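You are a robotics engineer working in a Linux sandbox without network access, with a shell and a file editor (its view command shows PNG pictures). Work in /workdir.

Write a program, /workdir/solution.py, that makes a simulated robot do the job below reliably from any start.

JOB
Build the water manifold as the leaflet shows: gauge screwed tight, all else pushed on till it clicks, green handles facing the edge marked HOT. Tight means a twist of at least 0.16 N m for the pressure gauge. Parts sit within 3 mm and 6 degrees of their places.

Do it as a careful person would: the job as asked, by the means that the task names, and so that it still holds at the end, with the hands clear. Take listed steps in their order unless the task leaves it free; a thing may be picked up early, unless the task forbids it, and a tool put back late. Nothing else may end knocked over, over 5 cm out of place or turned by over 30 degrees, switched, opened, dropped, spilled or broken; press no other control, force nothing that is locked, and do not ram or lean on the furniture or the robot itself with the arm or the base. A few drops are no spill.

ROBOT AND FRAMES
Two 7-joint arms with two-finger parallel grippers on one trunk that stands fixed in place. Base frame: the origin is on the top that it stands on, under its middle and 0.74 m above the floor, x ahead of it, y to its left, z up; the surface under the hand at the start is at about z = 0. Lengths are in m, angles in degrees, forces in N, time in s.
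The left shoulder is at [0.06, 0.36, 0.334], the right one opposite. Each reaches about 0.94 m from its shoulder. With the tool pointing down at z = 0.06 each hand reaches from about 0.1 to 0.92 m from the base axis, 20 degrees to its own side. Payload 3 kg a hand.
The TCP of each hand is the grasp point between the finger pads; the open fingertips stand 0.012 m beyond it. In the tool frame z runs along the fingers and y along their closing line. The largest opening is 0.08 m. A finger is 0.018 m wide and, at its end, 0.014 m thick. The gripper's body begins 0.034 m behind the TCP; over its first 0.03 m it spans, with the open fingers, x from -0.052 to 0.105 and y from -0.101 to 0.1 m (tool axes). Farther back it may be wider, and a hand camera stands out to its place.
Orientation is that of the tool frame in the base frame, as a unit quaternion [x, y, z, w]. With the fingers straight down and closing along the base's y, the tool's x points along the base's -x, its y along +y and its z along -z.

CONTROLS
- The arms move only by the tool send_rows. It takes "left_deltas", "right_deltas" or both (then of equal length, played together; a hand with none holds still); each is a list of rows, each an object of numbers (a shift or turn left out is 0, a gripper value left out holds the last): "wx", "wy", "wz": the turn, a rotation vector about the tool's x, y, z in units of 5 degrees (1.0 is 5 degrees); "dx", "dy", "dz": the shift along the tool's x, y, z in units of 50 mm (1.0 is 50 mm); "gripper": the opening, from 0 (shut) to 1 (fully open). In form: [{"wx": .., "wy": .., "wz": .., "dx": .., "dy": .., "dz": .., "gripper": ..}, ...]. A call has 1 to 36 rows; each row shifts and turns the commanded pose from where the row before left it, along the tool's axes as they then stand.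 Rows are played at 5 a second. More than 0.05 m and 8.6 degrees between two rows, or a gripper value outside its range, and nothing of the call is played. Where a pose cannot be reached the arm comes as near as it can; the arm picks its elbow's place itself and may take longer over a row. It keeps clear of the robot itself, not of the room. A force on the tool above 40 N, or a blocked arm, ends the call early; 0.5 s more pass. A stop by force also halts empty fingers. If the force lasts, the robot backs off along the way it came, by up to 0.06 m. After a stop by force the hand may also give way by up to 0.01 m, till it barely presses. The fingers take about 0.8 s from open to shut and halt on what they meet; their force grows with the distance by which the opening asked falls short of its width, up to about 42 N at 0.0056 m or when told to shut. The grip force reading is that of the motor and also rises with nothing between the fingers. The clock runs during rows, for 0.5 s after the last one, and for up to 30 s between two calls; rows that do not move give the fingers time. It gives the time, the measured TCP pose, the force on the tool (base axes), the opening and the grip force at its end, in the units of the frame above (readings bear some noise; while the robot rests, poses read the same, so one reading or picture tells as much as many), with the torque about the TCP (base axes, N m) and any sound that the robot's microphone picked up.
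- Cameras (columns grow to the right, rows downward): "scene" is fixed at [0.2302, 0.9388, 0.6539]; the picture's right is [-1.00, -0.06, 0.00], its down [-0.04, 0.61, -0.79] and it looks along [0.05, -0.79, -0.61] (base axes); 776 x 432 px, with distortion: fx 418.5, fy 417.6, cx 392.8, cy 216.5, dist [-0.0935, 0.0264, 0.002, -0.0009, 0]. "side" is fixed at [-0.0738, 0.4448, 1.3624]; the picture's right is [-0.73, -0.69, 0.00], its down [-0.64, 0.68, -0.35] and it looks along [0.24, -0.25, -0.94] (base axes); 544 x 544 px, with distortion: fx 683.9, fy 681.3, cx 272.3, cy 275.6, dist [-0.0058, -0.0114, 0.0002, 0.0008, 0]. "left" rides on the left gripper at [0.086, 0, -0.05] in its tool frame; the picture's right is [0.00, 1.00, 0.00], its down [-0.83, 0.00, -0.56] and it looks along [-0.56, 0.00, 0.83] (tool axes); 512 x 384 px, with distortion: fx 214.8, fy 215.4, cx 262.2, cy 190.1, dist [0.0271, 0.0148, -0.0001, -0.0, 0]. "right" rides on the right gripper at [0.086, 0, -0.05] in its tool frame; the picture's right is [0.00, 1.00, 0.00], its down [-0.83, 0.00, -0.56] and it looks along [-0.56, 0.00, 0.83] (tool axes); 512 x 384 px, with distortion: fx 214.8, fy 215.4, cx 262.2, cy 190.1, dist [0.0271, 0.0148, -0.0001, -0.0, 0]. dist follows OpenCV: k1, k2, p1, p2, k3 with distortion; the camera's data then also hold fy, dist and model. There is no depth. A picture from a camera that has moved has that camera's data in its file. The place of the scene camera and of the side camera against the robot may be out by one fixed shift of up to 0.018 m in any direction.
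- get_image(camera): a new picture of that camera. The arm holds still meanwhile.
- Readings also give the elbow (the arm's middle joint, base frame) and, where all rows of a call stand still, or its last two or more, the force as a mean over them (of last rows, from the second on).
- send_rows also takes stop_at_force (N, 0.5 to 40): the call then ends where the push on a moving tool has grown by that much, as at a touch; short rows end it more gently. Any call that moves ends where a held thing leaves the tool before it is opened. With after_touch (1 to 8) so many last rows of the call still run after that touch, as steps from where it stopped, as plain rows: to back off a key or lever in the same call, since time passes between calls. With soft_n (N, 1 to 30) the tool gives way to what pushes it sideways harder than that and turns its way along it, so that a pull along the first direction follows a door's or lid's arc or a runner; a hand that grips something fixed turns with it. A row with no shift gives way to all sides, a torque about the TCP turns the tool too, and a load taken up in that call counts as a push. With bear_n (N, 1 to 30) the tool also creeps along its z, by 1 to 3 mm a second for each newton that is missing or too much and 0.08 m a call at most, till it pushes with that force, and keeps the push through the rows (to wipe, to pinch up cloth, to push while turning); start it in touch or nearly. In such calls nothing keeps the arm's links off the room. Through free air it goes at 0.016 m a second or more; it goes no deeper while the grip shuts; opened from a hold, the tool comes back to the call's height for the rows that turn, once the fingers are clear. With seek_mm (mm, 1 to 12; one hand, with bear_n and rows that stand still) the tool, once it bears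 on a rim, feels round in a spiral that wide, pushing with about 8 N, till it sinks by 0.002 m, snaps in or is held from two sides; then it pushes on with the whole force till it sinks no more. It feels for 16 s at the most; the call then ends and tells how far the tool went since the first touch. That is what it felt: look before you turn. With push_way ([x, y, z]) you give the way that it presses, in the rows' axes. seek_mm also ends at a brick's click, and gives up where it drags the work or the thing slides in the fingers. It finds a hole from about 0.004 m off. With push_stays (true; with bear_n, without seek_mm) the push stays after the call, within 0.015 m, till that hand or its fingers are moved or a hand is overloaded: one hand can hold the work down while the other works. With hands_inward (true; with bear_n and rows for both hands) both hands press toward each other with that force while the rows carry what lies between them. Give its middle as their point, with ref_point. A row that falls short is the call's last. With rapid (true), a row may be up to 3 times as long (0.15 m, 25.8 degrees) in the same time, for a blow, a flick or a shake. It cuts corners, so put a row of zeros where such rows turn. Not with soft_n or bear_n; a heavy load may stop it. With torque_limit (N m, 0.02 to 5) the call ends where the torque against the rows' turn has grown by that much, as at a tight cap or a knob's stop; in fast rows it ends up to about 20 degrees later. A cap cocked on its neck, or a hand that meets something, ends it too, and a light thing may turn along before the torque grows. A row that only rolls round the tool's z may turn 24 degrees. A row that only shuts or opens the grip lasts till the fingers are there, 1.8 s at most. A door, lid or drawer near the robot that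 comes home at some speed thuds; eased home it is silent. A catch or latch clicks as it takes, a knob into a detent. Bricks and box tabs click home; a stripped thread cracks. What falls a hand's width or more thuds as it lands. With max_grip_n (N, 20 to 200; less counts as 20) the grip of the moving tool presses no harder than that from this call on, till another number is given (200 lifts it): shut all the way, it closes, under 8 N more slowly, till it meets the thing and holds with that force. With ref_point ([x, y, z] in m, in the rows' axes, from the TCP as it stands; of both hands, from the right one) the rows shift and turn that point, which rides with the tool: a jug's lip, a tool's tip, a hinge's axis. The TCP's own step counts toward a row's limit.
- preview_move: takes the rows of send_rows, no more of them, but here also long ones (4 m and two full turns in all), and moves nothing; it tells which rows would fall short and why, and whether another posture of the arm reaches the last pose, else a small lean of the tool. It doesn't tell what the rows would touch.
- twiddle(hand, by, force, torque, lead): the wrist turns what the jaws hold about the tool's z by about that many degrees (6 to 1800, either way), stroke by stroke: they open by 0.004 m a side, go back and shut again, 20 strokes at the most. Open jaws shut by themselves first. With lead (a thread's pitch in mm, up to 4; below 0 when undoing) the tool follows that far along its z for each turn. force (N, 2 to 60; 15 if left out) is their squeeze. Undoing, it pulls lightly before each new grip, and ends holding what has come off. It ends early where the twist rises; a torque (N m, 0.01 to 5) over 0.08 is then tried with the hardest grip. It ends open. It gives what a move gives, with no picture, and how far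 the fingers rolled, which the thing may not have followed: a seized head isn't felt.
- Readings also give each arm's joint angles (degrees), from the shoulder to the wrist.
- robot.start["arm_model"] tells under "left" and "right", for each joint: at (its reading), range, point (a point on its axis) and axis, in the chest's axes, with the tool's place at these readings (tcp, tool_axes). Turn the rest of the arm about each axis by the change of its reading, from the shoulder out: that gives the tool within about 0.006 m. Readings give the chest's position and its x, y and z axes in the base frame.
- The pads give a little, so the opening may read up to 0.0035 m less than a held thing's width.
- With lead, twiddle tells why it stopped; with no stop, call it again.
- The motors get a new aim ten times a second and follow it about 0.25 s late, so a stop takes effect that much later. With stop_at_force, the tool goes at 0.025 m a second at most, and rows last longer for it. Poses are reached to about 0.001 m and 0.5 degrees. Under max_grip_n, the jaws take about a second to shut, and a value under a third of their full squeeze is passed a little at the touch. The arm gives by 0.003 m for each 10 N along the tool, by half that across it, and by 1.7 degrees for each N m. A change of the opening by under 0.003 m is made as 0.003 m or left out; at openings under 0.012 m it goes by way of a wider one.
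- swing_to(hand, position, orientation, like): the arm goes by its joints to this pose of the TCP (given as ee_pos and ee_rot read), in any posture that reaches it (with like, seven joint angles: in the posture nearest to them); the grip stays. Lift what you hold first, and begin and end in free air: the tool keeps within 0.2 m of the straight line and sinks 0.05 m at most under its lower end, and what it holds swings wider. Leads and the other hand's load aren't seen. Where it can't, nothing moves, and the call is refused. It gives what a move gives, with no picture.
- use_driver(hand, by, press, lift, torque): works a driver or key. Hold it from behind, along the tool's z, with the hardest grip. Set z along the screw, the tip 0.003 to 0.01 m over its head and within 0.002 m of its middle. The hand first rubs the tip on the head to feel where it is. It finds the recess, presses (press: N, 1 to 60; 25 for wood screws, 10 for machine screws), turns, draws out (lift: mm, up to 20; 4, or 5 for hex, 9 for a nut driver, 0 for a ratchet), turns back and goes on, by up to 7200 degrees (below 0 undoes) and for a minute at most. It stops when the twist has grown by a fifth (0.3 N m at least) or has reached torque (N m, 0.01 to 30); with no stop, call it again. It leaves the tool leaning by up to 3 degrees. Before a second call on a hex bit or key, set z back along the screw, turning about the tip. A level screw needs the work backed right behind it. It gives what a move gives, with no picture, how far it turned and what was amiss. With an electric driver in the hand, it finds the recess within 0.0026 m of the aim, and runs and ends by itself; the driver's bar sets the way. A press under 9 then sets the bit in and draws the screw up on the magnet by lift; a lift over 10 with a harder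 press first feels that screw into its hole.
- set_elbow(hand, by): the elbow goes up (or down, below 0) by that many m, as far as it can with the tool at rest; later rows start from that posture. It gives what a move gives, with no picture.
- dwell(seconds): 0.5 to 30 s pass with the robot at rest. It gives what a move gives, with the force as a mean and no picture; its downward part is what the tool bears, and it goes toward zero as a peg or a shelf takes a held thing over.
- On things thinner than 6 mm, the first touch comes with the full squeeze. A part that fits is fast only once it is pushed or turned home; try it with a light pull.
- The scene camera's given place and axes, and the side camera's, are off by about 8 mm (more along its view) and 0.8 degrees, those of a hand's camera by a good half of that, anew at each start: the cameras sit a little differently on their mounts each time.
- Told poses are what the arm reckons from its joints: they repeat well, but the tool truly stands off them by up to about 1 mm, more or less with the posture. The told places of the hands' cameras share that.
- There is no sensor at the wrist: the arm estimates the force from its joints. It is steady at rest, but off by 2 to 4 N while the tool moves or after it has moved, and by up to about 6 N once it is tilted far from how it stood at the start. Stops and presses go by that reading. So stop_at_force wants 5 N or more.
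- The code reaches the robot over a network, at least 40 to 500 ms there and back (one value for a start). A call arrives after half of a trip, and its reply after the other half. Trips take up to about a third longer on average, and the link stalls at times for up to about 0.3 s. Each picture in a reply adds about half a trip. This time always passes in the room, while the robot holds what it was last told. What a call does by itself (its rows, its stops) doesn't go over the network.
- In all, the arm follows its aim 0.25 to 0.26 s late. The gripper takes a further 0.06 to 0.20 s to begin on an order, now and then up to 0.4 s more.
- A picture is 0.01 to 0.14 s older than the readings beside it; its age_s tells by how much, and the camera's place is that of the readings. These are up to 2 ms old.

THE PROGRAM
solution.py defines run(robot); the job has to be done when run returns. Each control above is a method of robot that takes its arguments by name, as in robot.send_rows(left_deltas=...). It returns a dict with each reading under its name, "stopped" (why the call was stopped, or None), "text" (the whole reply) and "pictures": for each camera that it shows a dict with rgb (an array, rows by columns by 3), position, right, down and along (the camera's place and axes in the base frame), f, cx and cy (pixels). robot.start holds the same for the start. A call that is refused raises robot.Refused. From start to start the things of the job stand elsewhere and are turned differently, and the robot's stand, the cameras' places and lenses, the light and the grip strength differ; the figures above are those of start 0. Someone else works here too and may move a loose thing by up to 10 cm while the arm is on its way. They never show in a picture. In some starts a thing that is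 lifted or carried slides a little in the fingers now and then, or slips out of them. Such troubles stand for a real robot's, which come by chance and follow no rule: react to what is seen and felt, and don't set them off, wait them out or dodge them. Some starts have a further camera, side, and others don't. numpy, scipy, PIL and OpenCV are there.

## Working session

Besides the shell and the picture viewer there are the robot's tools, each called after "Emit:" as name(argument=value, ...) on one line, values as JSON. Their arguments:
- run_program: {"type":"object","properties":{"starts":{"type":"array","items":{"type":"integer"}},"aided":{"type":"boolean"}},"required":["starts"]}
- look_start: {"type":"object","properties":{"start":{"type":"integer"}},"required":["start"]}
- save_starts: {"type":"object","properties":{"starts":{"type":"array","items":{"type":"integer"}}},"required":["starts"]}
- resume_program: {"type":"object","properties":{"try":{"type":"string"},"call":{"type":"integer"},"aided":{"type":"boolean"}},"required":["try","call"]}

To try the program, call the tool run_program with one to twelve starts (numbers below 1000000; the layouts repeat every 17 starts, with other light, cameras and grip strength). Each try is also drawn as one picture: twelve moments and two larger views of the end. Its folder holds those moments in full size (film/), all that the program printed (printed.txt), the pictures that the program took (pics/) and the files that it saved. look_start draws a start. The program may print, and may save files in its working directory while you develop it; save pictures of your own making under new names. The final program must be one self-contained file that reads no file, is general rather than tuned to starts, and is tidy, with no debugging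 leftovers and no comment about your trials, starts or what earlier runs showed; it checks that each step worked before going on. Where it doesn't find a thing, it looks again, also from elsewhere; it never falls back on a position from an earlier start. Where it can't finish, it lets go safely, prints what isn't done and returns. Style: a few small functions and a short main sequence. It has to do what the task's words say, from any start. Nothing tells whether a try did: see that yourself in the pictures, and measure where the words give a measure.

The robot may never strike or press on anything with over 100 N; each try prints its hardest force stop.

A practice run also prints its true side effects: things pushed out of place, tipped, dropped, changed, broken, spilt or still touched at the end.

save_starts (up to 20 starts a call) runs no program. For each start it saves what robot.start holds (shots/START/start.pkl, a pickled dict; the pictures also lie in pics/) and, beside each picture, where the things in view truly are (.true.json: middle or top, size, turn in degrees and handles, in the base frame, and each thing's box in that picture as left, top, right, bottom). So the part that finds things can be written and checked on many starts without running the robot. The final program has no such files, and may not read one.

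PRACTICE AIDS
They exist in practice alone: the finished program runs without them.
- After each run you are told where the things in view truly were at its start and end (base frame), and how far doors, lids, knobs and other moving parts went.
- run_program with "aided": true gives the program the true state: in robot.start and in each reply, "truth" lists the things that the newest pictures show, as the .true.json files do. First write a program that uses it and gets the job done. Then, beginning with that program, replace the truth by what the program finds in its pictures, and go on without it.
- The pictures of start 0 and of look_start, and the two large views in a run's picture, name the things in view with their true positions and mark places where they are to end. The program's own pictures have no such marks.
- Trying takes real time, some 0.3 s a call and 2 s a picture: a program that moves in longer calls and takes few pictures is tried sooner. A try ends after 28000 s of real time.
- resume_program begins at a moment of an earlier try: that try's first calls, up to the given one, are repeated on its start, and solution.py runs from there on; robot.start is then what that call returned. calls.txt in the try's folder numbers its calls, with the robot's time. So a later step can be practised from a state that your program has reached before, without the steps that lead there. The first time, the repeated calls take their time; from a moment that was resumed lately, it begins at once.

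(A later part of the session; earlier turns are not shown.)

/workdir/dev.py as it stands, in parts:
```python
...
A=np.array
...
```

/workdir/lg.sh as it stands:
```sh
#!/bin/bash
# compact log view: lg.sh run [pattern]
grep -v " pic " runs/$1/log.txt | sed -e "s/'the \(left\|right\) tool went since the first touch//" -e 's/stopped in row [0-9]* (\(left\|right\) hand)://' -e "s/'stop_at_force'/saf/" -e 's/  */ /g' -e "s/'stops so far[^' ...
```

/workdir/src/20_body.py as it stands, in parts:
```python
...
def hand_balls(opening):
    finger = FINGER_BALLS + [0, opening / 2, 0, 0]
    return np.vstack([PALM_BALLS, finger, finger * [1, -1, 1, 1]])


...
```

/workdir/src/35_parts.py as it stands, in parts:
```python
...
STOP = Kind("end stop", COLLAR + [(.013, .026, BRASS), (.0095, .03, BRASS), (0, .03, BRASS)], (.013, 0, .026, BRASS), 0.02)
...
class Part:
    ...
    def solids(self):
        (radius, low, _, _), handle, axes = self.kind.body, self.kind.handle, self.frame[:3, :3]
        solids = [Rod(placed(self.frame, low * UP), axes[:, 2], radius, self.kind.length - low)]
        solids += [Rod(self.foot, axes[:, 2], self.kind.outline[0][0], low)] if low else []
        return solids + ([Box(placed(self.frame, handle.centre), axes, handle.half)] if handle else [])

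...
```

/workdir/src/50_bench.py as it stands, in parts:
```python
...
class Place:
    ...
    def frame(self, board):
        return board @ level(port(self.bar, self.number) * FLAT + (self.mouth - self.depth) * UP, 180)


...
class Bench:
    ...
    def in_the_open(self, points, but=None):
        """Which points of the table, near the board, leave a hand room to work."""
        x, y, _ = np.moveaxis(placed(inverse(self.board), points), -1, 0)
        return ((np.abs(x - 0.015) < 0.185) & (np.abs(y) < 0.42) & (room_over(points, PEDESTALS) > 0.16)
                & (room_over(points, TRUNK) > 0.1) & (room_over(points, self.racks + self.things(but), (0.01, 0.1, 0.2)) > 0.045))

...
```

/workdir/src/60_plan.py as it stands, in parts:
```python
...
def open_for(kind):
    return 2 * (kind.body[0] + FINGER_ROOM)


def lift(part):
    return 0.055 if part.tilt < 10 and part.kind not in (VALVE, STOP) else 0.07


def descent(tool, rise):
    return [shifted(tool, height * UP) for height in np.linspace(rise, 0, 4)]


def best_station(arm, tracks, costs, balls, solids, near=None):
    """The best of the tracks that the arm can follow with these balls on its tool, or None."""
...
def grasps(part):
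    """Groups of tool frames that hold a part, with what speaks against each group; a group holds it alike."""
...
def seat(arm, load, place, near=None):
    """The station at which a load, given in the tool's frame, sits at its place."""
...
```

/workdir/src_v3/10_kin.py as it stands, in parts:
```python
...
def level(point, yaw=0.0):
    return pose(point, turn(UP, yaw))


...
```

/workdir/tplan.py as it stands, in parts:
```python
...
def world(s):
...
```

Emit:
run_program(starts=[0,4,7,9], aided=true)

```text
start 0: the program ran to its end; ended at 1281 s after 659 calls; force stops 0; side effects: none; picture: runs/021_start0/film.png
truly, at the start (base frame, m): copper hammer arrestor middle [0.235, -0.195, 0.053], turned -98.0 degrees; green-handled valve middle [0.144, -0.061, 0.03], turned -78.0 degrees; red pipe stub middle [0.23, 0.58, 0.05], turned -90.0 degrees; brass end stop middle [0.167, 0.455, 0.015], turned -112.0 degrees; green-handled valve middle [0.167, -0.128, 0.03], turned -65.0 degrees; red pipe stub middle [0.285, 0.53, 0.05], turned -90.0 degrees; green-handled valve middle [0.234, -0.092, 0.03], turned -103.0 degrees; red pipe stub middle [0.34, 0.58, 0.05], turned -90.0 degrees; brass end stop middle [0.266, 0.434, 0.015], turned -106.0 degrees; copper hammer arrestor middle [0.3, -0.195, 0.053], turned -98.0 degrees; green-handled valve middle [0.294, -0.106, 0.03], turned -69.0 degrees; blue pipe stub middle [0.23, 0.53, 0.05], turned -90.0 degrees; green-handled valve middle [0.302, -0.047, 0.03], turned -84.0 degrees; blue pipe stub middle [0.285, 0.58, 0.05], turned -90.0 degrees; green-handled valve middle [0.368, -0.067, 0.03], turned -73.0 degrees; blue pipe stub middle [0.34, 0.53, 0.05], turned -90.0 degrees
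truly, at the end (base frame, m): copper hammer arrestor middle [0.267, 0.335, 0.113], turned -113.0 degrees; green-handled valve middle [0.357, 0.277, 0.09], turned -92.0 degrees; red pipe stub middle [0.267, 0.161, 0.15], turned -165.0 degrees; brass end stop middle [0.267, 0.045, 0.075], turned 123.0 degrees; green-handled valve middle [0.262, 0.103, 0.09], turned -90.0 degrees; red pipe stub middle [0.269, 0.102, 0.15], turned -120.0 degrees; green-handled valve middle [0.357, 0.161, 0.09], turned -90.0 degrees; red pipe stub middle [0.267, 0.277, 0.15], turned -120.0 degrees; brass end stop middle [0.267, 0.219, 0.075], turned 164.0 degrees; copper hammer arrestor middle [0.363, 0.335, 0.113], turned -85.0 degrees; green-handled valve middle [0.261, 0.277, 0.09], turned -88.0 degrees; blue pipe stub middle [0.363, 0.161, 0.15], turned -136.0 degrees; green-handled valve middle [0.261, 0.161, 0.09], turned -88.0 degrees; blue pipe stub middle [0.363, 0.219, 0.15], turned -150.0 degrees; green-handled valve middle [0.357, 0.219, 0.09], turned -92.0 degrees; blue pipe stub middle [0.363, 0.277, 0.15], turned -151.0 degrees
Setback: the end stop is not where it was
Not done: nothing

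start 4: the program ran to its end; ended at 975 s after 538 calls; force stops 0; side effects: none; picture: runs/021_start4/film.png
truly, at the start (base frame, m): copper hammer arrestor middle [0.235, -0.195, 0.053], turned -98.0 degrees; green-handled valve middle [0.145, 0.018, 0.03], turned -81.0 degrees; red pipe stub middle [0.23, 0.58, 0.05], turned -90.0 degrees; brass end stop middle [0.23, 0.459, 0.015], turned -110.0 degrees; green-handled valve middle [0.216, -0.117, 0.03], turned -88.0 degrees; red pipe stub middle [0.285, 0.53, 0.05], turned -90.0 degrees; green-handled valve middle [0.239, -0.07, 0.03], turned -103.0 degrees; red pipe stub middle [0.34, 0.58, 0.05], turned -90.0 degrees; brass end stop middle [0.295, 0.431, 0.015], turned -83.0 degrees; copper hammer arrestor middle [0.3, -0.195, 0.053], turned -98.0 degrees; green-handled valve middle [0.31, -0.133, 0.03], turned -86.0 degrees; blue pipe stub middle [0.23, 0.53, 0.05], turned -90.0 degrees; green-handled valve middle [0.403, -0.05, 0.03], turned -77.0 degrees; blue pipe stub middle [0.285, 0.58, 0.05], turned -90.0 degrees; green-handled valve middle [0.303, -0.063, 0.03], turned -68.0 degrees; blue pipe stub middle [0.34, 0.53, 0.05], turned -90.0 degrees
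truly, at the end (base frame, m): copper hammer arrestor middle [0.267, 0.335, 0.113], turned -113.0 degrees; green-handled valve middle [0.262, 0.277, 0.09], turned -89.0 degrees; red pipe stub middle [0.267, 0.162, 0.15], turned -165.0 degrees; brass end stop middle [0.267, 0.045, 0.075], turned 139.0 degrees; green-handled valve middle [0.262, 0.103, 0.09], turned -90.0 degrees; red pipe stub middle [0.268, 0.103, 0.15], turned -120.0 degrees; green-handled valve middle [0.261, 0.161, 0.09], turned -91.0 degrees; red pipe stub middle [0.268, 0.277, 0.15], turned -120.0 degrees; brass end stop middle [0.267, 0.219, 0.075], turned 7.0 degrees; copper hammer arrestor middle [0.363, 0.335, 0.113], turned -98.0 degrees; green-handled valve middle [0.357, 0.161, 0.09], turned -92.0 degrees; blue pipe stub middle [0.364, 0.162, 0.15], turned -135.0 degrees; green-handled valve middle [0.357, 0.277, 0.09], turned -89.0 degrees; blue pipe stub middle [0.364, 0.278, 0.15], turned -135.0 degrees; green-handled valve middle [0.358, 0.219, 0.09], turned -89.0 degrees; blue pipe stub middle [0.364, 0.219, 0.15], turned -143.0 degrees
Not done: nothing

start 7: the program ran to its end; ended at 4157 s after 1306 calls; force stops 0; side effects: none; picture: runs/021_start7/film.png
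truly, at the start (base frame, m): copper hammer arrestor middle [0.235, -0.195, 0.053], turned -98.0 degrees; green-handled valve middle [0.096, 0.025, 0.03], turned -71.0 degrees; red pipe stub middle [0.23, 0.58, 0.05], turned -90.0 degrees; brass end stop middle [0.201, 0.446, 0.015], turned -130.0 degrees; green-handled valve middle [0.109, -0.105, 0.03], turned -117.0 degrees; red pipe stub middle [0.285, 0.53, 0.05], turned -90.0 degrees; green-handled valve middle [0.193, -0.052, 0.03], turned -121.0 degrees; red pipe stub middle [0.34, 0.58, 0.05], turned -90.0 degrees; brass end stop middle [0.26, 0.455, 0.015], turned -63.0 degrees; copper hammer arrestor middle [0.3, -0.195, 0.053], turned -98.0 degrees; green-handled valve middle [0.291, -0.058, 0.03], turned -77.0 degrees; blue pipe stub middle [0.23, 0.53, 0.05], turned -90.0 degrees; green-handled valve middle [0.392, -0.058, 0.03], turned -89.0 degrees; blue pipe stub middle [0.285, 0.58, 0.05], turned -90.0 degrees; green-handled valve middle [0.282, -0.12, 0.03], turned -68.0 degrees; blue pipe stub middle [0.34, 0.53, 0.05], turned -90.0 degrees
truly, at the end (base frame, m): copper hammer arrestor middle [0.235, -0.195, 0.053], turned -98.0 degrees; green-handled valve middle [0.096, 0.025, 0.03], turned -71.0 degrees; red pipe stub middle [0.23, 0.58, 0.05], turned -90.0 degrees; brass end stop middle [0.242, 0.457, 0.015], turned -134.0 degrees; green-handled valve middle [0.109, -0.105, 0.03], turned -117.0 degrees; red pipe stub middle [0.285, 0.53, 0.05], turned -90.0 degrees; green-handled valve middle [0.193, -0.052, 0.03], turned -121.0 degrees; red pipe stub middle [0.34, 0.581, 0.05], turned -80.0 degrees; brass end stop middle [0.267, 0.219, 0.075], turned -153.0 degrees; copper hammer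 arrestor middle [0.3, -0.196, 0.053], turned -99.0 degrees; green-handled valve middle [0.291, -0.058, 0.03], turned -77.0 degrees; blue pipe stub middle [0.23, 0.53, 0.05], turned -90.0 degrees; green-handled valve middle [0.392, -0.058, 0.03], turned -89.0 degrees; blue pipe stub middle [0.285, 0.58, 0.05], turned -90.0 degrees; green-handled valve middle [0.282, -0.12, 0.03], turned -68.0 degrees; blue pipe stub middle [0.34, 0.53, 0.05], turned -90.0 degrees
Setback: the end stop is not where it was
Setback: one end stop is nowhere to be seen
Setback: one end stop is nowhere to be seen
Setback: one end stop is nowhere to be seen
Setback: one end stop is nowhere to be seen
Setback: one end stop is nowhere to be seen
Setback: one end stop is nowhere to be seen
Setback: the end stop is not where it was
Setback: the end stop is not where it was
Not done: end stop on hot port 6, valve on cold port 2, valve on cold port 3, valve on cold port 4, valve on hot port 2, valve on hot port 4, valve on hot port 5, arrestor on cold port 1, arrestor on hot port 1, blue stub on cold port 2, blue stub on cold port 3, blue stub on cold port 4, red stub on hot port 2, red stub on hot port 4, red stub on hot port 5

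start 9: the program ran to its end; ended at 1044 s after 561 calls; force stops 0; side effects: none; picture: runs/021_start9/film.png
truly, at the start (base frame, m): copper hammer arrestor middle [0.235, -0.195, 0.053], turned -98.0 degrees; green-handled valve middle [0.148, 0.034, 0.03], turned -92.0 degrees; red pipe stub middle [0.23, 0.58, 0.05], turned -90.0 degrees; brass end stop middle [0.222, 0.437, 0.015], turned -99.0 degrees; green-handled valve middle [0.203, -0.053, 0.03], turned -116.0 degrees; red pipe stub middle [0.285, 0.53, 0.05], turned -90.0 degrees; green-handled valve middle [0.289, -0.066, 0.03], turned -79.0 degrees; red pipe stub middle [0.34, 0.58, 0.05], turned -90.0 degrees; brass end stop middle [0.298, 0.436, 0.015], turned -75.0 degrees; copper hammer arrestor middle [0.3, -0.195, 0.053], turned -98.0 degrees; green-handled valve middle [0.276, -0.126, 0.03], turned -100.0 degrees; blue pipe stub middle [0.23, 0.53, 0.05], turned -90.0 degrees; green-handled valve middle [0.464, -0.021, 0.03], turned -125.0 degrees; blue pipe stub middle [0.285, 0.58, 0.05], turned -90.0 degrees; green-handled valve middle [0.442, -0.109, 0.03], turned -114.0 degrees; blue pipe stub middle [0.34, 0.53, 0.05], turned -90.0 degrees
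truly, at the end (base frame, m): copper hammer arrestor middle [0.267, 0.335, 0.113], turned -113.0 degrees; green-handled valve middle [0.358, 0.161, 0.09], turned -91.0 degrees; red pipe stub middle [0.268, 0.16, 0.15], turned -166.0 degrees; brass end stop middle [0.267, 0.045, 0.075], turned 172.0 degrees; green-handled valve middle [0.262, 0.277, 0.09], turned -93.0 degrees; red pipe stub middle [0.267, 0.103, 0.15], turned -120.0 degrees; green-handled valve middle [0.261, 0.161, 0.09], turned -89.0 degrees; red pipe stub middle [0.269, 0.276, 0.15], turned -120.0 degrees; brass end stop middle [0.267, 0.219, 0.075], turned 15.0 degrees; copper hammer arrestor middle [0.363, 0.335, 0.113], turned -99.0 degrees; green-handled valve middle [0.261, 0.103, 0.09], turned -89.0 degrees; blue pipe stub middle [0.364, 0.161, 0.15], turned -135.0 degrees; green-handled valve middle [0.358, 0.219, 0.09], turned -92.0 degrees; blue pipe stub middle [0.364, 0.276, 0.15], turned -135.0 degrees; green-handled valve middle [0.357, 0.277, 0.09], turned -92.0 degrees; blue pipe stub middle [0.364, 0.219, 0.15], turned -135.0 degrees
Not done: nothing
```

```bash
cd /workdir; for r in 0 7; do echo == $r; ./lg.sh 021_start$r "^##|^TW" 170 | grep -v "pushed True\|## load\|## handle\|## fit\|## slide" | head -$((r*8+22)); done
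```

```text
== 0
## TREE 5
## stock 18
## TREE 10
## hover gauge 0.588 [ 0.37 -0.196 0.008] | est [ 371.1 -194.2 8. ] 90.0
TW None ['stopped', 'text', 'time_s', 'chest position', 'chest axes', 'fingers rolled', 'strokes', 'truth', 'pictures']
TW the twist at the wrist rose to the torque asked for ['stopped', 'text', 'time_s', 'chest position', 'chest axes', 'fingers rolled', 'strokes', 'truth', 'pictures']
## hover end stop 0.442 [0.469 0.411 0. ] | est [468.7 411.5 0. ] 90.0
## hover end stop 0.462 [0.266 0.434 0. ] | est [265.3 434.3 0. ] 90.0 true end stop [266. 434. 15.] -106.0 0
## TREE 7
## OFF left [ 42. -1. -24. 161. 122. -18. -37.] [-24. -0. 25. 0. 0. 0. -0.]
## stick left arrestor
## TREE 2
## hover arrestor 0.475 [ 0.3 -0.195 0. ] | est [ 300.8 -194.5 0. ] 90.0 true arrestor [ 300. -195. 53.] -98.0 0
## OFF left [-20. -1. 8. 142. 16. 74. 21.] [ 16. -0. -16. 0. -0. -0. 0.]
## nudged [0.168 0.455 0. ] [ 0.966 -0.259 0. ] 0.539 | est [196.7 445.8 0. ] 90.0 true end stop [196. 446. 15.] -122.0 0
## then None
## nudged [0.197 0.446 0. ] [ 0.866 -0.5 0. ] 0.558 | est [223.7 432.4 0. ] 90.0 true end stop [223. 432. 15.] -129.0 0
## then 7.641
## nudged [0.224 0.432 0. ] [ 0.707 -0.707 0. ] 0.546 | est [246.8 411.6 0. ] 90.0 true end stop [246. 412. 15.] -124.0 0
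## then None
## put down [ 0.3 -0.195 0. ] 0.03
## stick right arrestor
== 7
## TREE 14
## stock 18
## hover gauge 0.573 [ 0.37 -0.194 0.008] | est [ 370. -193.9 8. ] 90.0
TW None ['stopped', 'text', 'time_s', 'chest position', 'chest axes', 'fingers rolled', 'strokes', 'truth', 'pictures']
TW the twist at the wrist rose to the torque asked for ['stopped', 'text', 'time_s', 'chest position', 'chest axes', 'fingers rolled', 'strokes', 'truth', 'pictures']
## hover end stop 0.383 [0.414 0.47 0. ] | est [413.1 470.3 0. ] 90.0
## hover end stop 0.374 [0.26 0.455 0. ] | est [260. 454.7 0. ] 90.0 true end stop [260. 455. 15.] -63.0 0
## TREE 4
## OFF left [ 22. 1. 6. 133. 137. -21. -53.] [-13. 0. 13. -0. 0. -0. -1.]
## OFF left [ 37. 1. -1. 140. 138. -22. -54.] [-24. 0. 24. 0. -1. -0. 1.]
## OFF left [ 52. 1. -9. 146. 140. -22. -55.] [-34. 0. 35. 0. -1. -1. 2.]
## OFF left [ 67. 1. -16. 152. 141. -23. -56.] [-46. 0. 46. 0. -1. -0. 1.]
## OFF left [ 81. 1. -23. 159. 143. -24. -57.] [-14. -0. 15. 0. -1. -0. 1.]
## stick right arrestor
## hover arrestor 0.445 [ 0.301 -0.193 0. ] | est [ 300.5 -194.3 0. ] 90.0 true arrestor [ 300. -195. 53.] -98.0 0
## TREE 3
## nudged [0.201 0.447 0. ] [0.5 0.866 0. ] 0.568 | est [214.2 474.1 0. ] 90.0 true end stop [214. 473. 15.] -129.0 0
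## then None
## put down [ 0.301 -0.193 0. ] 0.172
## stick left red stub
## hover red stub 0.367 [0.339 0.581 0. ] | est [339.3 580.2 0. ] 90.0 true ipe stub [340. 580. 50.] -90.0 0
## TROUBLE the end stop is not where it was
## put down [0.339 0.581 0. ] 0.189
## frames end stop 13839
## rough end stop 0.407 [0.241 0.457 0.013] 0.0
## odd []
## rough end stop 0.377 [0.244 0.457 0.009] 75.24
## rough end stop 0.355 [0.244 0.457 0.01 ] 79.95
## rough end stop 0.344 [0.245 0.457 0.01 ] 84.969
## rough end stop 0.337 [0.242 0.461 0.006] 87.363
## rough end stop 0.326 [0.245 0.459 0.009] 87.823
## frames end stop 9754
## rough end stop 0.443 [0.241 0.458 0.013] 0.0
## odd []
## rough end stop 0.345 [0.237 0.455 0.01 ] 96.422
## rough end stop 0.326 [0.238 0.453 0.011] 97.253
## rough end stop 0.326 [0.237 0.456 0.011] 94.839
## rough end stop 0.31 [0.242 0.456 0.012] 85.267
## rough end stop 0.307 [0.241 0.458 0.009] 77.813
## frames end stop 49509
## rough end stop 0.275 [0.375 0.121 0.078] 111.488
## frames end stop 7214
## found end stop 0.111 mid [352.1 88.6 76. ] axis [-0.57 0.69 -0.44] x [ 0.23 -0.39 -0.89]
## found end stop 0.107 mid [332.9 87.6 33. ] axis [0.06 0.98 0.19] x [ 0.03 0.19 -0.98]
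## found end stop 0.105 mid [340.1 83.8 58.5] axis [-0.15 0.98 -0.11] x [ 0.02 -0.11 -0.99]
## found end stop 0.103 mid [329.7 89.3 37. ] axis [-0.37 0.85 0.37] x [-0.19 0.32 -0.93]
## odd []
## rough end stop 0.256 [0.375 0.118 0.077] 73.141
## rough end stop 0.173 [0.345 0.028 0.079] 122.278
## rough end stop 0.14 [ 0.307 -0.168 0.032] 76.306
## frames end stop 29836
## rough end stop 0.192 [ 0.415 -0.069 0.015] 83.392
## rough end stop 0.189 [0.243 0.225 0.031] 48.51
## rough end stop 0.158 [ 0.198 -0.072 0.016] 89.123
## frames end stop 14987
## rough end stop 0.461 [0.243 0.457 0.013] 0.0
## odd []
## rough end stop 0.416 [0.242 0.464 0.012] 101.994
## rough end stop 0.414 [0.241 0.462 0.013] 98.243
## rough end stop 0.361 [0.241 0.459 0.015] 79.739
## rough end stop 0.358 [0.242 0.463 0.01 ] 79.258
## rough end stop 0.304 [0.242 0.457 0.011] 75.156
## frames end stop 17435
## rough end stop 0.15 [0.197 0.358 0.036] 103.405
## rough end stop 0.135 [0.199 0.321 0.039] 71.59
## rough end stop 0.121 [0.208 0.34 0.028] 84.335
## rough end stop 0.119 [0.241 0.246 0.031] 71.198
## rough end stop 0.115 [0.24 0.245 0.032] 73.068
## rough end stop 0.109 [0.239 0.233 0.036] 124.9
## frames end stop 12299
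## rough end stop 0.228 [ 0.43 -0.003 0.031] 63.876
## TREE 3
## frames end stop 661
## odd []
## rough end stop 0.148 [ 0.421 -0.01 0.034] 84.805
## rough end stop 0.145 [ 0.359 -0.211 0.007] 81.298
## rough end stop 0.142 [ 0.351 -0.178 0.007] 81.201
## rough end stop 0.125 [ 0.426 -0.007 0.034] 77.24
```

```bash
cd /workdir && ./lg.sh 021_start7 "^##|^TW" 170 | grep -v "rough\|## odd\|## frames\|OFF\|TREE" | tail -32; ./lg.sh 021_start7 . 150 | grep -A14 "stick left red"; grep -n "pic" runs/021_start7/log.txt | awk 'NR>=26&&NR<=33'; tail -1 runs/021_start*/log.txt; ./lg.sh 021_start0 "^##" 170 | grep -v "pushed True\|## load\|## handle\|## fit\|## slide\|OFF\|TREE" | sed -n 14,40p
```

```text
## TROUBLE one end stop is nowhere to be seen
## found end stop 0.115 mid [342.4 83.6 56.5] axis [-0.1 0.99 -0.12] x [ 0.02 -0.12 -0.99]
## found end stop 0.112 mid [335. 89.2 35.6] axis [-0.92 0.39 -0.04] x [ 0.03 -0.01 -1. ]
## found end stop 0.109 mid [334.2 87.7 35.2] axis [0.09 0.97 0.22] x [ 0.05 0.22 -0.97]
## found end stop 0.099 mid [331.1 84.3 55.1] axis [-0.99 -0.09 -0.12] x [ 0.12 -0. -0.99]
## found end stop 0.128 mid [332.8 60.3 32.2] axis [-0.63 0.77 0.12] x [-0.09 0.07 -0.99]
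## found end stop 0.123 mid [336.7 28.3 32.4] axis [ 0.82 -0.53 0.2 ] x [ 0.16 -0.12 -0.98]
## found end stop 0.112 mid [333.4 51.8 36.7] axis [-0.51 -0.81 -0.3 ] x [ 0.15 0.26 -0.95]
## found end stop 0.101 mid [335.7 70.3 32. ] axis [-0.86 0.26 -0.44] x [ 0.41 -0.15 -0.9 ]
## found end stop 0.132 mid [420.8 9.2 33.2] axis [-0.97 -0.01 0.23] x [-0.23 -0. -0.97]
## found end stop 0.118 mid [423.4 45.7 38.2] axis [-0.98 0.03 0.19] x [-0.19 0.01 -0.98]
## found end stop 0.101 mid [375.5 19.6 76.7] axis [0.26 0.96 0.12] x [ 0.02 0.12 -0.99]
## found end stop 0.239 mid [ 215.8 -202.1 33.6] axis [ 1. -0.01 0. ] x [ 0. 0. -1.]
## found end stop 0.229 mid [ 217.2 -184.8 10. ] axis [ 1. 0.01 -0. ] x [-0. -0. -1.]
## found end stop 0.22 mid [ 215.9 -189. 30.1] axis [ 1. -0. -0.] x [-0. -0. -1.]
## found end stop 0.192 mid [ 249. -213.9 33.5] axis [ 0.01 1. -0.02] x [-0.02 -0.02 -1. ]
## TROUBLE one end stop is nowhere to be seen
## found end stop 0.12 mid [335. 92.6 36.4] axis [-0.25 0.9 0.36] x [-0.06 0.36 -0.93]
## found end stop 0.115 mid [339. 83.3 27.5] axis [ 0.69 -0.71 -0.15] x [-0.08 0.13 -0.99]
## found end stop 0.114 mid [338.5 87.5 60.9] axis [-0.24 0.94 0.24] x [-0.04 0.24 -0.97]
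## found end stop 0.103 mid [331.1 83.9 56.1] axis [-0.98 -0.13 -0.13] x [ 0.13 -0. -0.99]
## found end stop 0.152 mid [336.4 104. 35.5] axis [-0.16 0.91 0.37] x [-0.16 0.35 -0.92]
## found end stop 0.255 mid [ 215.5 -197.5 30.8] axis [ 1. 0.04 -0.01] x [-0.01 0. -1. ]
## found end stop 0.238 mid [ 215.6 -206. 34.7] axis [1. 0.03 0.02] x [ 0.02 -0. -1. ]
## found end stop 0.226 mid [ 217.1 -185.3 11. ] axis [1. 0.01 0. ] x [ 0. 0. -1.]
## found end stop 0.158 mid [ 214. -215.3 17. ] axis [ 0. 0. -1.] x [-1. 0. -0.]
## TROUBLE the end stop is not where it was
## found end stop 0.278 mid [ 216.9 -201.1 34.1] axis [ 1. -0. -0.06] x [-0.06 -0. -1. ]
## found end stop 0.221 mid [ 252.3 -209.3 35.2] axis [-0.06 0.98 0.16] x [-0.03 0.16 -0.99]
## found end stop 0.216 mid [ 215.2 -213.7 17. ] axis [ 0. 0. -1.] x [-1. 0. -0.]
## found end stop 0.163 mid [ 214.2 -183.2 36. ] axis [ 0. 0. -1.] x [-1. 0. -0.]
## TROUBLE the end stop is not where it was
## stick left red stub
168 send l g0.40 t481 [290.6 734.6 365.4] F [-0.6 0.1 -1.3] w 0.0324 0.1 
## hover red stub 0.367 [0.339 0.581 0. ] | est [339.3 580.2 0. ] 90.0 true ipe stub [340. 580. 50.] -90.0 0
172 send l t487 [339.8 580.4 140. ] F [-1.7 2.7 -1.6] w 0.0324 0.1 
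173 send l {saf: 12} t490 [339.4 580.5 84.5] F [-2.3 3.2 -0.9] w 0.0324 0.0 
174 send l g0.00 t492 [339.4 580.5 84.7] F [-2.2 3.1 -0.7] w 0.0152 36.1 
175 send l {saf: 12} t494 [338.9 580.1 140.1] F [-2.3 2.9 -2.2] w 0.0152 36.2 
181 send l {saf: 12} t506 [196.2 487.9 88.7] F [-1.9 3.4 -1.5] w 0.0152 36.0 
182 send l {saf: 12} t509 [227.2 470.5 88.6] F [-2.4 3.5 -1.7] w 0.0152 36.2 
183 send l t510 [224.2 472.3 88.8] F [-2.1 3.3 -1.8] w 0.0152 35.8 
184 send l {saf: 24} t513 [224.1 472.3 138.8] F [-2.5 2.8 -2.1] w 0.0152 35.8 
## TROUBLE the end stop is not where it was
## put down [0.339 0.581 0. ] 0.189
## slide red stub 0.0 0.335 0.335
## load red stub TRUE [0.2 0.5 0.1] tilt 0
90:126 pic 24 right
101:150 pic 25 right
105:162 pic 26 right
115:171 pic 27 left
125:185 pic 28 left
128:192 pic 29 left
135:198 pic 30 left
136:200 pic 31 left
## stick right arrestor
## hover arrestor 0.439 [ 0.3 -0.195 0. ] | est [ 298.4 -196.6 0. ] 90.1 true arrestor [ 300. -196. 53.] -99.0 0
## TROUBLE the end stop is not where it was
## put down [ 0.3 -0.195 0. ] 0.191
## frames end stop 51463
## rough end stop 0.428 [0.279 0.413 0.013] 0.0
## frames end stop 4758
## found end stop 0.497 mid [280. 414.6 13. ] axis [0. 0. 1.] x [1. 0. 0.]
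## found end stop 0.342 mid [276. 413.6 14. ] axis [ 0.95 0.32 -0.02] x [-0.02 -0.01 -1. ]
## found end stop 0.336 mid [276.6 416.8 11.5] axis [ 0.98 -0.18 -0.06] x [-0.06 0.01 -1. ]
## found end stop 0.311 mid [280.5 410.9 10.4] axis [ 0.27 0.96 -0.03] x [-0.01 -0.03 -1. ]
## odd []
## hover end stop 0.443 [0.28 0.415 0. ] | est [280.2 414. 0. ] 90.0 true end stop [280. 414. 15.] -117.0 0
## hover valve 0.43 [ 0.15 -0.06 0. ] | est [150.9 -59.2 0. ] -75.4 true ed valve [144. -61. 30.] -78.0 0
## hover valve 0.455 [ 0.374 -0.066 0. ] | est [374.2 -65.5 -0. ] -71.1 true ed valve [368. -67. 30.] -73.0 0
## hover valve 0.438 [ 0.24 -0.094 0. ] | est [240.2 -92.2 0. ] 255.8 true ed valve [234. -92. 30.] -103.0 0
## hover valve 0.437 [ 0.3 -0.104 0. ] | est [ 300.9 -103.9 0. ] -70.8 true ed valve [ 294. -106. 30.] -69.0 0
## hover valve 0.466 [ 0.308 -0.046 -0. ] | est [308.7 -46.2 -0. ] -85.8 true ed valve [302. -47. 30.] -84.0 0
## hover valve 0.413 [ 0.172 -0.125 0. ] | est [ 173.5 -124. -0. ] -66.3 true ed valve [ 167. -128. 30.] -65.0 0
## hover arrestor 0.489 [ 0.3 -0.195 0. ] | est [ 300.3 -193.5 0. ] 109.9 true arrestor [ 300. -194. 53.] -80.0 0
## hover arrestor 0.426 [ 0.235 -0.196 0. ] | est [ 235.1 -195.5 0. ] 90.0 true arrestor [ 235. -195. 53.] -98.0 0
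## hover blue stub 0.336 [0.34 0.53 0. ] | est [340.3 530.6 0. ] 90.0 true ipe stub [340. 530. 50.] -90.0 0
## hover blue stub 0.355 [0.285 0.581 0. ] | est [285.2 581. 0. ] 90.0 true ipe stub [285. 580. 50.] -90.0 0
## hover blue stub 0.414 [0.23 0.531 0. ] | est [229.6 528.7 0. ] 90.0 true ipe stub [230. 530. 50.] -90.0 0
## hover red stub 0.372 [0.34 0.581 0. ] | est [339.1 580.3 0. ] 90.0 true ipe stub [340. 580. 50.] -90.0 0
## hover red stub 0.444 [0.23 0.581 0. ] | est [230.4 580.4 0. ] 90.0 true ipe stub [230. 580. 50.] -90.0 0
## hover red stub 0.384 [0.285 0.531 0. ] | est [283.9 529.7 0. ] 90.0 true ipe stub [285. 530. 50.] -90.0 0tail: option used in invalid context -- 1
```

```bash
cd /workdir && cat mont.py | head -20; ls runs/021_start7/pics | grep png | sort -n | sed -n 30,34p; cat tplan.py fake.py
```

```text
import sys,cv2,numpy as np
out=sys.argv[1]; cols=int(sys.argv[2]); sc=float(sys.argv[3]); fs=sys.argv[4:]
ims=[cv2.imread(f) for f in fs]
ims=[cv2.resize(i,None,fx=sc,fy=sc,interpolation=cv2.INTER_AREA if sc<1 else cv2.INTER_CUBIC) for i in ims]
h=max(i.shape[0] for i in ims); w=max(i.shape[1] for i in ims)
rows=(len(ims)+cols-1)//cols
M=np.zeros((rows*h,cols*w,3),np.uint8)
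for k,(i,f) in enumerate(zip(ims,fs)):
    r,c=divmod(k,cols); M[r*h:r*h+i.shape[0],c*w:c*w+i.shape[1]]=i
    cv2.putText(M,f[-28:],(c*w+3,r*h+12),0,0.4,(0,255,255),1)
cv2.imwrite(out,M)
191_right.png
201_left.png
216_left.png
223_left.png
230_left.png
from dev import *
import fake,sys
def note(*a,**k):pass
import dev;dev.note=note
def world(s):
    r=fake.Fake(s,globals());b=Bench(r);b.unseen=[]
    for a in b.arms.values():a.board=level(A([.315,.19,0]));a.read(r.put(a.hand,PARKED[a.hand]))
    R=turn(UP,0)@turn([0,1,0],30);L=pickle.load(open('leaf.pkl','rb'))
    b.fixtures=board_solids(b.board)+[Box(*L[s]) if s in L else Box(A([.5,.2,0])+R@[.06,0,.155],R,(.064,.17,.155))]
    for t in r.start['truth']:
        k=next(k for k in KINDS if all(w in t['name'] for w in k.name.split()));R=turn(UP,t['yaw']-90)
        b.loose.append(Part(k,pose(A(t['centre'])*[1,1,0]-.0055*R[:,0]*(k is VALVE),R)))
    b.loose.append(Part(GAUGE,level(A([.37,-.195,.008]))))
    if b.missing(STOP):b.loose.append(Part(STOP,level(A([.42,.45,0]))))
    b.holes=[Part(p.kind,p.frame) for p in b.loose if p.kind not in(VALVE,STOP)]
    b.racks=[Box(p.foot*[1,1,0],np.eye(3),(.028,.028,.02)) for p in b.holes]
    return b
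def att(T):
    R=T[:3,:3];return round(np.degrees(np.arctan2(-R[0,1],R[1,1]))),round(np.degrees(np.arcsin(R[2,0])))
def held(m):return Part(m.part.kind,inverse(m.grasp.tool)@m.part.frame)
def sim(b,steps,o):
    for places in steps:
      for _ in range(12):
        left=[p for p in places if not p.done]
        if not left:break
        parts=[p for p in b.loose if p.kind is places[0].kind];seats=[partial(seat,place=p) for p in left];m=plan(b,parts,seats)
        if m:
            ld=held(m);b.forget(m.part);ss=[(seat(m.arm,ld,p,m.grasp.joints),k,p) for k,p in enumerate(left)];st,_,pl=min((s for s in ss if s[0]),key=lambda s:s[0].cost+s[1])
            o.append(f'{m.arm.hand[0]}{pl.bar[0]}{pl.number}{att(m.grasp.tool)}>{att(st.tool)}'.replace(' ','')+(f'[{m.grasp.cost:.1f},{st.cost:.1f}]' if max(m.grasp.cost,st.cost)>2.5 else ''))
            pl.part=Part(pl.kind,pl.frame(b.board));pl.done=True;m.arm.joints=st.joints;m.arm.other.joints=PARKED[m.arm.other.hand];continue
        m=plan(b,parts,[partial(rest,spots=open_spots(b,parts[0].foot))])
        if m:
            ld=held(m);b.forget(m.part);st=rest(m.arm,ld,open_spots(b,m.part.foot),m.grasp.joints);p=Part(ld.kind,st.tool@ld.frame)
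            if 80<p.tilt<120:
                F=ld.kind.at_rest(90,heading(p.frame[:3,2]),ld.kind.length/2)@level(np.zeros(3),65);p=Part(ld.kind,shifted(F,p.middle*FLAT))
            b.loose.append(p);o.append(f'REST{m.arm.hand[0]}{att(m.grasp.tool)}>{att(st.tool)}@{(p.foot[:2]*1e3).round()}t{p.tilt:.0f}'.replace(' ',''));continue
        part=parts[0];sticks=[x for x in b.loose if x is not part and x.kind.length>=.1]
        m=plan(b,sticks,[partial(shove,part=part,ways=ways_out(b,part))])
        if not m:o.append(f'FAIL {(part.foot*1e3).round()}');b.forget(part);left[0].done=True;continue
        ld=held(m);b.forget(m.part);o.append(f'STICK {m.arm.hand[0]} {ld.kind.name}{att(m.grasp.tool)} {(part.foot[:2]*1e3).round()}');j=m.grasp.joints
        for _ in range(12):
            st=shove(m.arm,ld,part,ways_out(b,part),j)
            if not st:o.append('stuck');break
            w=unit(st.track[-1][:3,3]-st.tool[:3,3]);part.frame=shifted(part.frame,w*STRIDE);j=st.joints;a=st.tool[:3,:3]@ld.frame[:3,2]
            o.append(f'>{heading(w):.0f}{att(st.tool)}t{angle_between(a,UP):.0f}c{st.cost:.1f}'.replace(' ',''))
            if plan(b,[part],seats):break
        o.append(f'{(part.foot[:2]*1e3).round()}');b.loose.append(m.part)
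if __name__=='__main__':
  n=int(sys.argv[1])
  for s in map(int,sys.argv[2:]):
    b=world(s);o=[];t=time.time();sim(b,b.steps[:n],o)
    print(s,round(time.time()-t),' '.join(o),flush=True)
import pickle,json,numpy as np
class Fake:
    """kinematics-only stand-in"""
    class Refused(Exception):pass
    def __init__(s,n,G):
        s.G=G;s.start=pickle.load(open(f'/workdir/shots/{n}/start.pkl','rb'))
        tr={}
        import glob
        for f in glob.glob(f'/workdir/shots/{n}/**/*.true.json',recursive=True):
            d=json.load(open(f));d=d if isinstance(d,list) else d.get('things',d)
            for t in d:
                c=t.get('centre') or t.get('middle');tr[tuple(np.round(c,3))]=dict(t,centre=c)
        s.start['truth']=list(tr.values());s.r=dict(s.start);s.r['stopped']=None;s.r['text']='';s.calls=0
    def put(s,h,j):
        f=s.G['link_frames'](h,j)[0,7];s.r=dict(s.r);s.calls+=1
        s.r[h+'_joint angles']=list(j);s.r[h+'_ee_pos']=f[:3,3].tolist();s.r[h+'_ee_rot']=s.G['Rot'].from_matrix(f[:3,:3]).as_quat().tolist();s.r['time_s']+=1.5;return s.r
    def swing_to(s,hand,position,orientation,like):return s.put(hand,np.array(like))
    def get_image(s,camera):return {}
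    def twiddle(s,**k):return s.r
    def send_rows(s,**k):
        G=s.G
        for h in('left','right'):
            if h+'_deltas' in k:
                j=np.array(s.r[h+'_joint angles']);f=G['link_frames'](h,j)[0,7];p,R=f[:3,3].copy(),f[:3,:3]
                for r in k[h+'_deltas']:
                    p=p+R@np.array([r.get(a,0) for a in('dx','dy','dz')])*.05;R=R@G['Rot'].from_rotvec(np.array([r.get(a,0) for a in('wx','wy','wz')])*5,degrees=True).as_matrix()
                    if 'gripper' in r:s.r=dict(s.r);s.r[h+'_width']=max(r['gripper']*.08,.026)
                    J=G['postures'](h,p,R);d=np.nan_to_num(np.abs(J-j).sum(1),nan=1e9);j=J[d.argmin()]
                s.put(h,j)
        return s.r
```

```bash
cd /workdir && python mont.py v/a.png 2 1 runs/021_start7/pics/191_right.png runs/021_start7/pics/216_left.png runs/021_start0/pics/$(ls runs/021_start0/pics | grep png | sort -n | sed -n 33p) runs/021_start0/pics/$(ls runs/021_start0/pics | grep png | sort -n | sed -n 34p); cat > t8.py <<'EOF'
from tplan import *
import sys
b=world(7);b.loose=[p for p in b.loose if p.kind is not STOP]
for pl in b.places[:3]:pl.part=Part(pl.kind,pl.frame(b.board))
hot6=b.places[3]
for y in np.arange(.49,.395,-.015):
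    o='%.3f '%y
    for x in np.arange(.15,.32,.015):
        p=Part(STOP,level(A([x,y,0])));b.loose.append(p);c=''
        for arm in b.arms.values():
            g=[(best_station(arm,[descent(t,lift(p)) for t in tools],0,hand_balls(open_for(STOP)),b.solids())) for tools,_ in grasps(p)]
            ok=[s for s in g if s];st=[s for s in ok if seat(arm,Part(STOP,inverse(s.tool)@p.frame),hot6)]
            c+=arm.hand[0].upper() if st else arm.hand[0] if ok else '.'
        o+=c+'*'*int(b.in_the_open(p.foot,but=p))+' '*(2-int(b.in_the_open(p.foot,but=p)));b.loose.pop()
    print(o,flush=True)
print('      '+' '.join('%3d'%(x*1e3+.5) for x in np.arange(.15,.32,.015)))
EOF
time python t8.py
```

```text
0.490 .L  .L  ..  ..  ..  ..  ..  ..  ..  ..  ..  ..  
0.475 ..  .L  .L  ..  ..  ..  ..  .L  .L  .L  RL  RL  
0.460 ..  ..  .L  .L  ..  RL  .L  .L  RL  .L  .L  RL  
0.445 ..  ..  ..  ..  .L  .L  .L  .L  .L  .L* RL* RL* 
0.430 ..  ..  ..  ..  .L  .L  .L  .L  .L  .L  RL  RL  
0.415 ..  ..  ..  ..  ..  ..  .L  .L  .L  .L  RL  RL  
0.400 ..  ..  ..  ..  ..  ..  ..  ..  ..  ..  ..  ..  
      150 165 180 195 210 225 240 255 270 285 300 315
real	0m33.160s
user	0m32.965s
sys	0m0.113s
```

View /workdir/v/a.png

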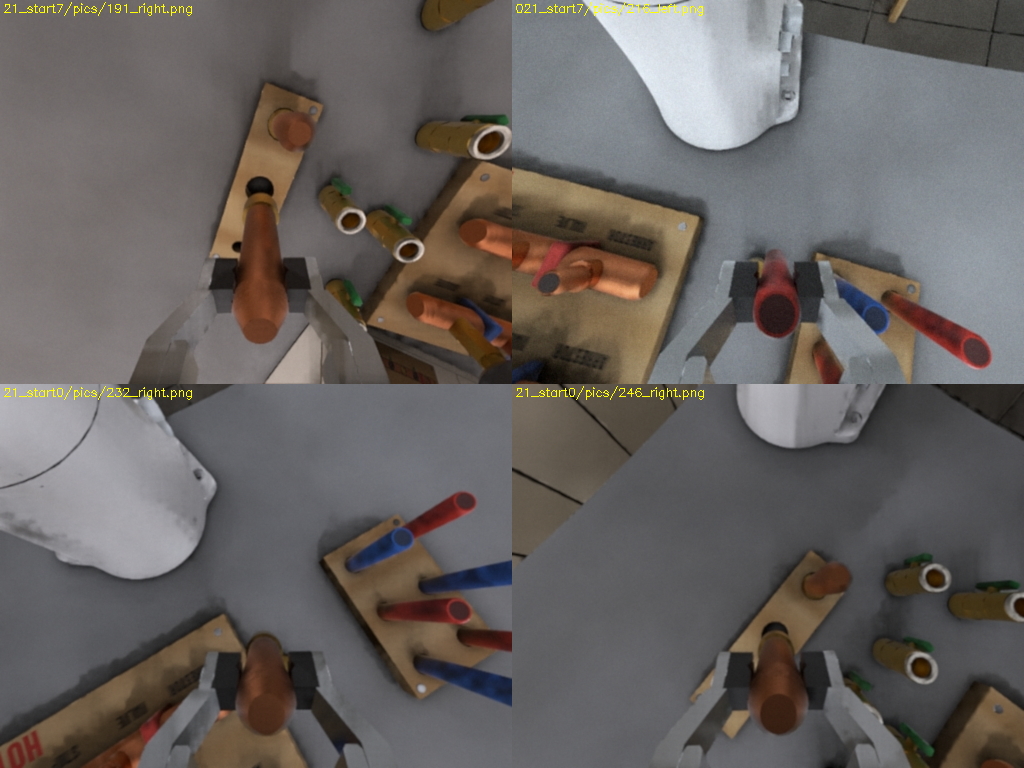

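```bash
cd /workdir && export OMP_NUM_THREADS=1 OPENBLAS_NUM_THREADS=1; (timeout 560 python tplan.py 4 0 1 2 3 4 5 6 7 8 > o1.txt 2>&1 & timeout 560 python tplan.py 4 9 10 11 12 13 14 15 16 > o2.txt 2>&1; wait); cat o1.txt o2.txt | python -c "
import sys,re
for l in sys.stdin:
    l=re.sub(r'\b[lr][ch]\d\(-?\d+,-?\d+\)>\(-?\d+,-?\d+\)(?!\[) ?','.',l);print(l.strip())"
```

```text
0 66 ..lh3(120,-15)>(31,-15)[3.1,4.3] STICK r arrestor(20, 15) [167. 455.] >105(-30,45)t30c4.4 [159. 484.] lh6(-110,-15)>(2,-15)[4.1,4.7] ......
1 9 ..rh3(-80,30)>(15,30)[2.9,2.0] lh6(-50,15)>(-20,15)[4.4,3.1] ......
2 7 ...lh6(80,15)>(-15,15)[4.3,3.2] ......
3 8 ...lh6(70,15)>(-16,15)[5.1,3.3] ......
4 7 ...rh6(-40,42)>(-140,42)[1.2,3.9] ......
5 106 ..lh3(100,-15)>(40,-15)[2.6,4.4] STICK r arrestor(50, -15) [166. 399.] >90(165,-45)t30c5.7 >90(165,-45)t30c5.3 stuck [166. 459.] STICK l arrestor(0, 30) [166. 459.] >-15(75,45)t15c3.7 >-30(90,45)t15c4.8 [221. 436.] lh6(70,15)>(-16,15)[4.4,3.3] ......
6 55 ...STICK l red stub(30, 42) [207. 459.] >-15(30,45)t3c5.5 [236. 451.] lh6(70,15)>(-21,15)[4.8,3.1] .....lh5(-45,-15)>(-35,-15)[0.7,6.1]
7 94 ..lh6(-80,30)>(-32,30)[4.4,2.2] STICK r arrestor(20, 15) [201. 446.] >60(-30,45)t30c4.8 stuck [216. 472.] STICK l red stub(30, 42) [216. 472.] >-30(15,45)t3c5.1 [242. 457.] rh3(-50,42)>(5,42)[3.2,1.9] ......
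8 55 ..lh3(120,-15)>(30,-15)[3.0,4.2] STICK l red stub(30, 42) [212. 462.] >-15(30,45)t3c5.4 [241. 454.] lh6(70,15)>(-15,15)[4.8,3.3] ......
9 11 ...lh6(70,15)>(-26,15)[4.4,2.9] ......
10 67 .lc5(0,15)>(45,15)[0.2,3.1] lh3(110,-15)>(30,-15)[3.0,4.2] STICK l red stub(30, 30) [160. 440.] >120(30,45)t15c5.9 >-30(75,45)t15c5.8 >105(0,45)t15c6.4 [163. 480.] lh6(-170,-15)>(5,-15)[3.9,4.0] ......
11 49 ...STICK l red stub(30, 30) [193. 449.] >-30(90,45)t15c5.7 [219. 434.] lh3(70,15)>(81,15)[4.4,4.6] ......
12 58 ..lh6(100,15)>(-18,15)[3.9,3.0] STICK l red stub(30, 42) [211. 472.] >-30(15,45)t3c5.2 [237. 457.] lh3(70,15)>(81,15)[5.2,4.7] .....rh4(-64,0)>(-35,0)[4.4,2.3]
13 70 ...STICK l arrestor(0, 30) [160. 459.] >-15(75,45)t15c3.7 >-30(90,45)t15c4.7 [215. 436.] lh6(70,15)>(-16,15)[4.5,3.3] ......
14 66 ..lh6(100,15)>(-18,15)[3.9,3.0] STICK l arrestor(0, 30) [145. 455.] >135(30,45)t15c6.1 >135(45,45)t15c5.3 >15(105,45)t15c4.5 [132. 505.] lh3(-120,-15)>(43,-15)[4.4,5.4] ......
15 80 ...STICK r arrestor(50, -15) [170. 349.] >90(180,-45)t30c3.1 >90(165,-45)t30c4.0 >90(165,-45)t30c4.3 stuck [170. 439.] FAIL [170. 439.   0.] ......
16 77 ..lh6(120,0)>(-12,0)[3.2,3.4] STICK r arrestor(50, -15) [169. 353.] >90(180,-45)t30c3.1 >90(165,-45)t30c4.4 >90(165,-45)t30c4.3 stuck [169. 443.] STICK r arrestor(20, 15) [169. 443.] >90(-30,45)t30c6.9 [169. 473.] lh3(-100,-15)>(29,-15)[3.9,5.1] ......
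```

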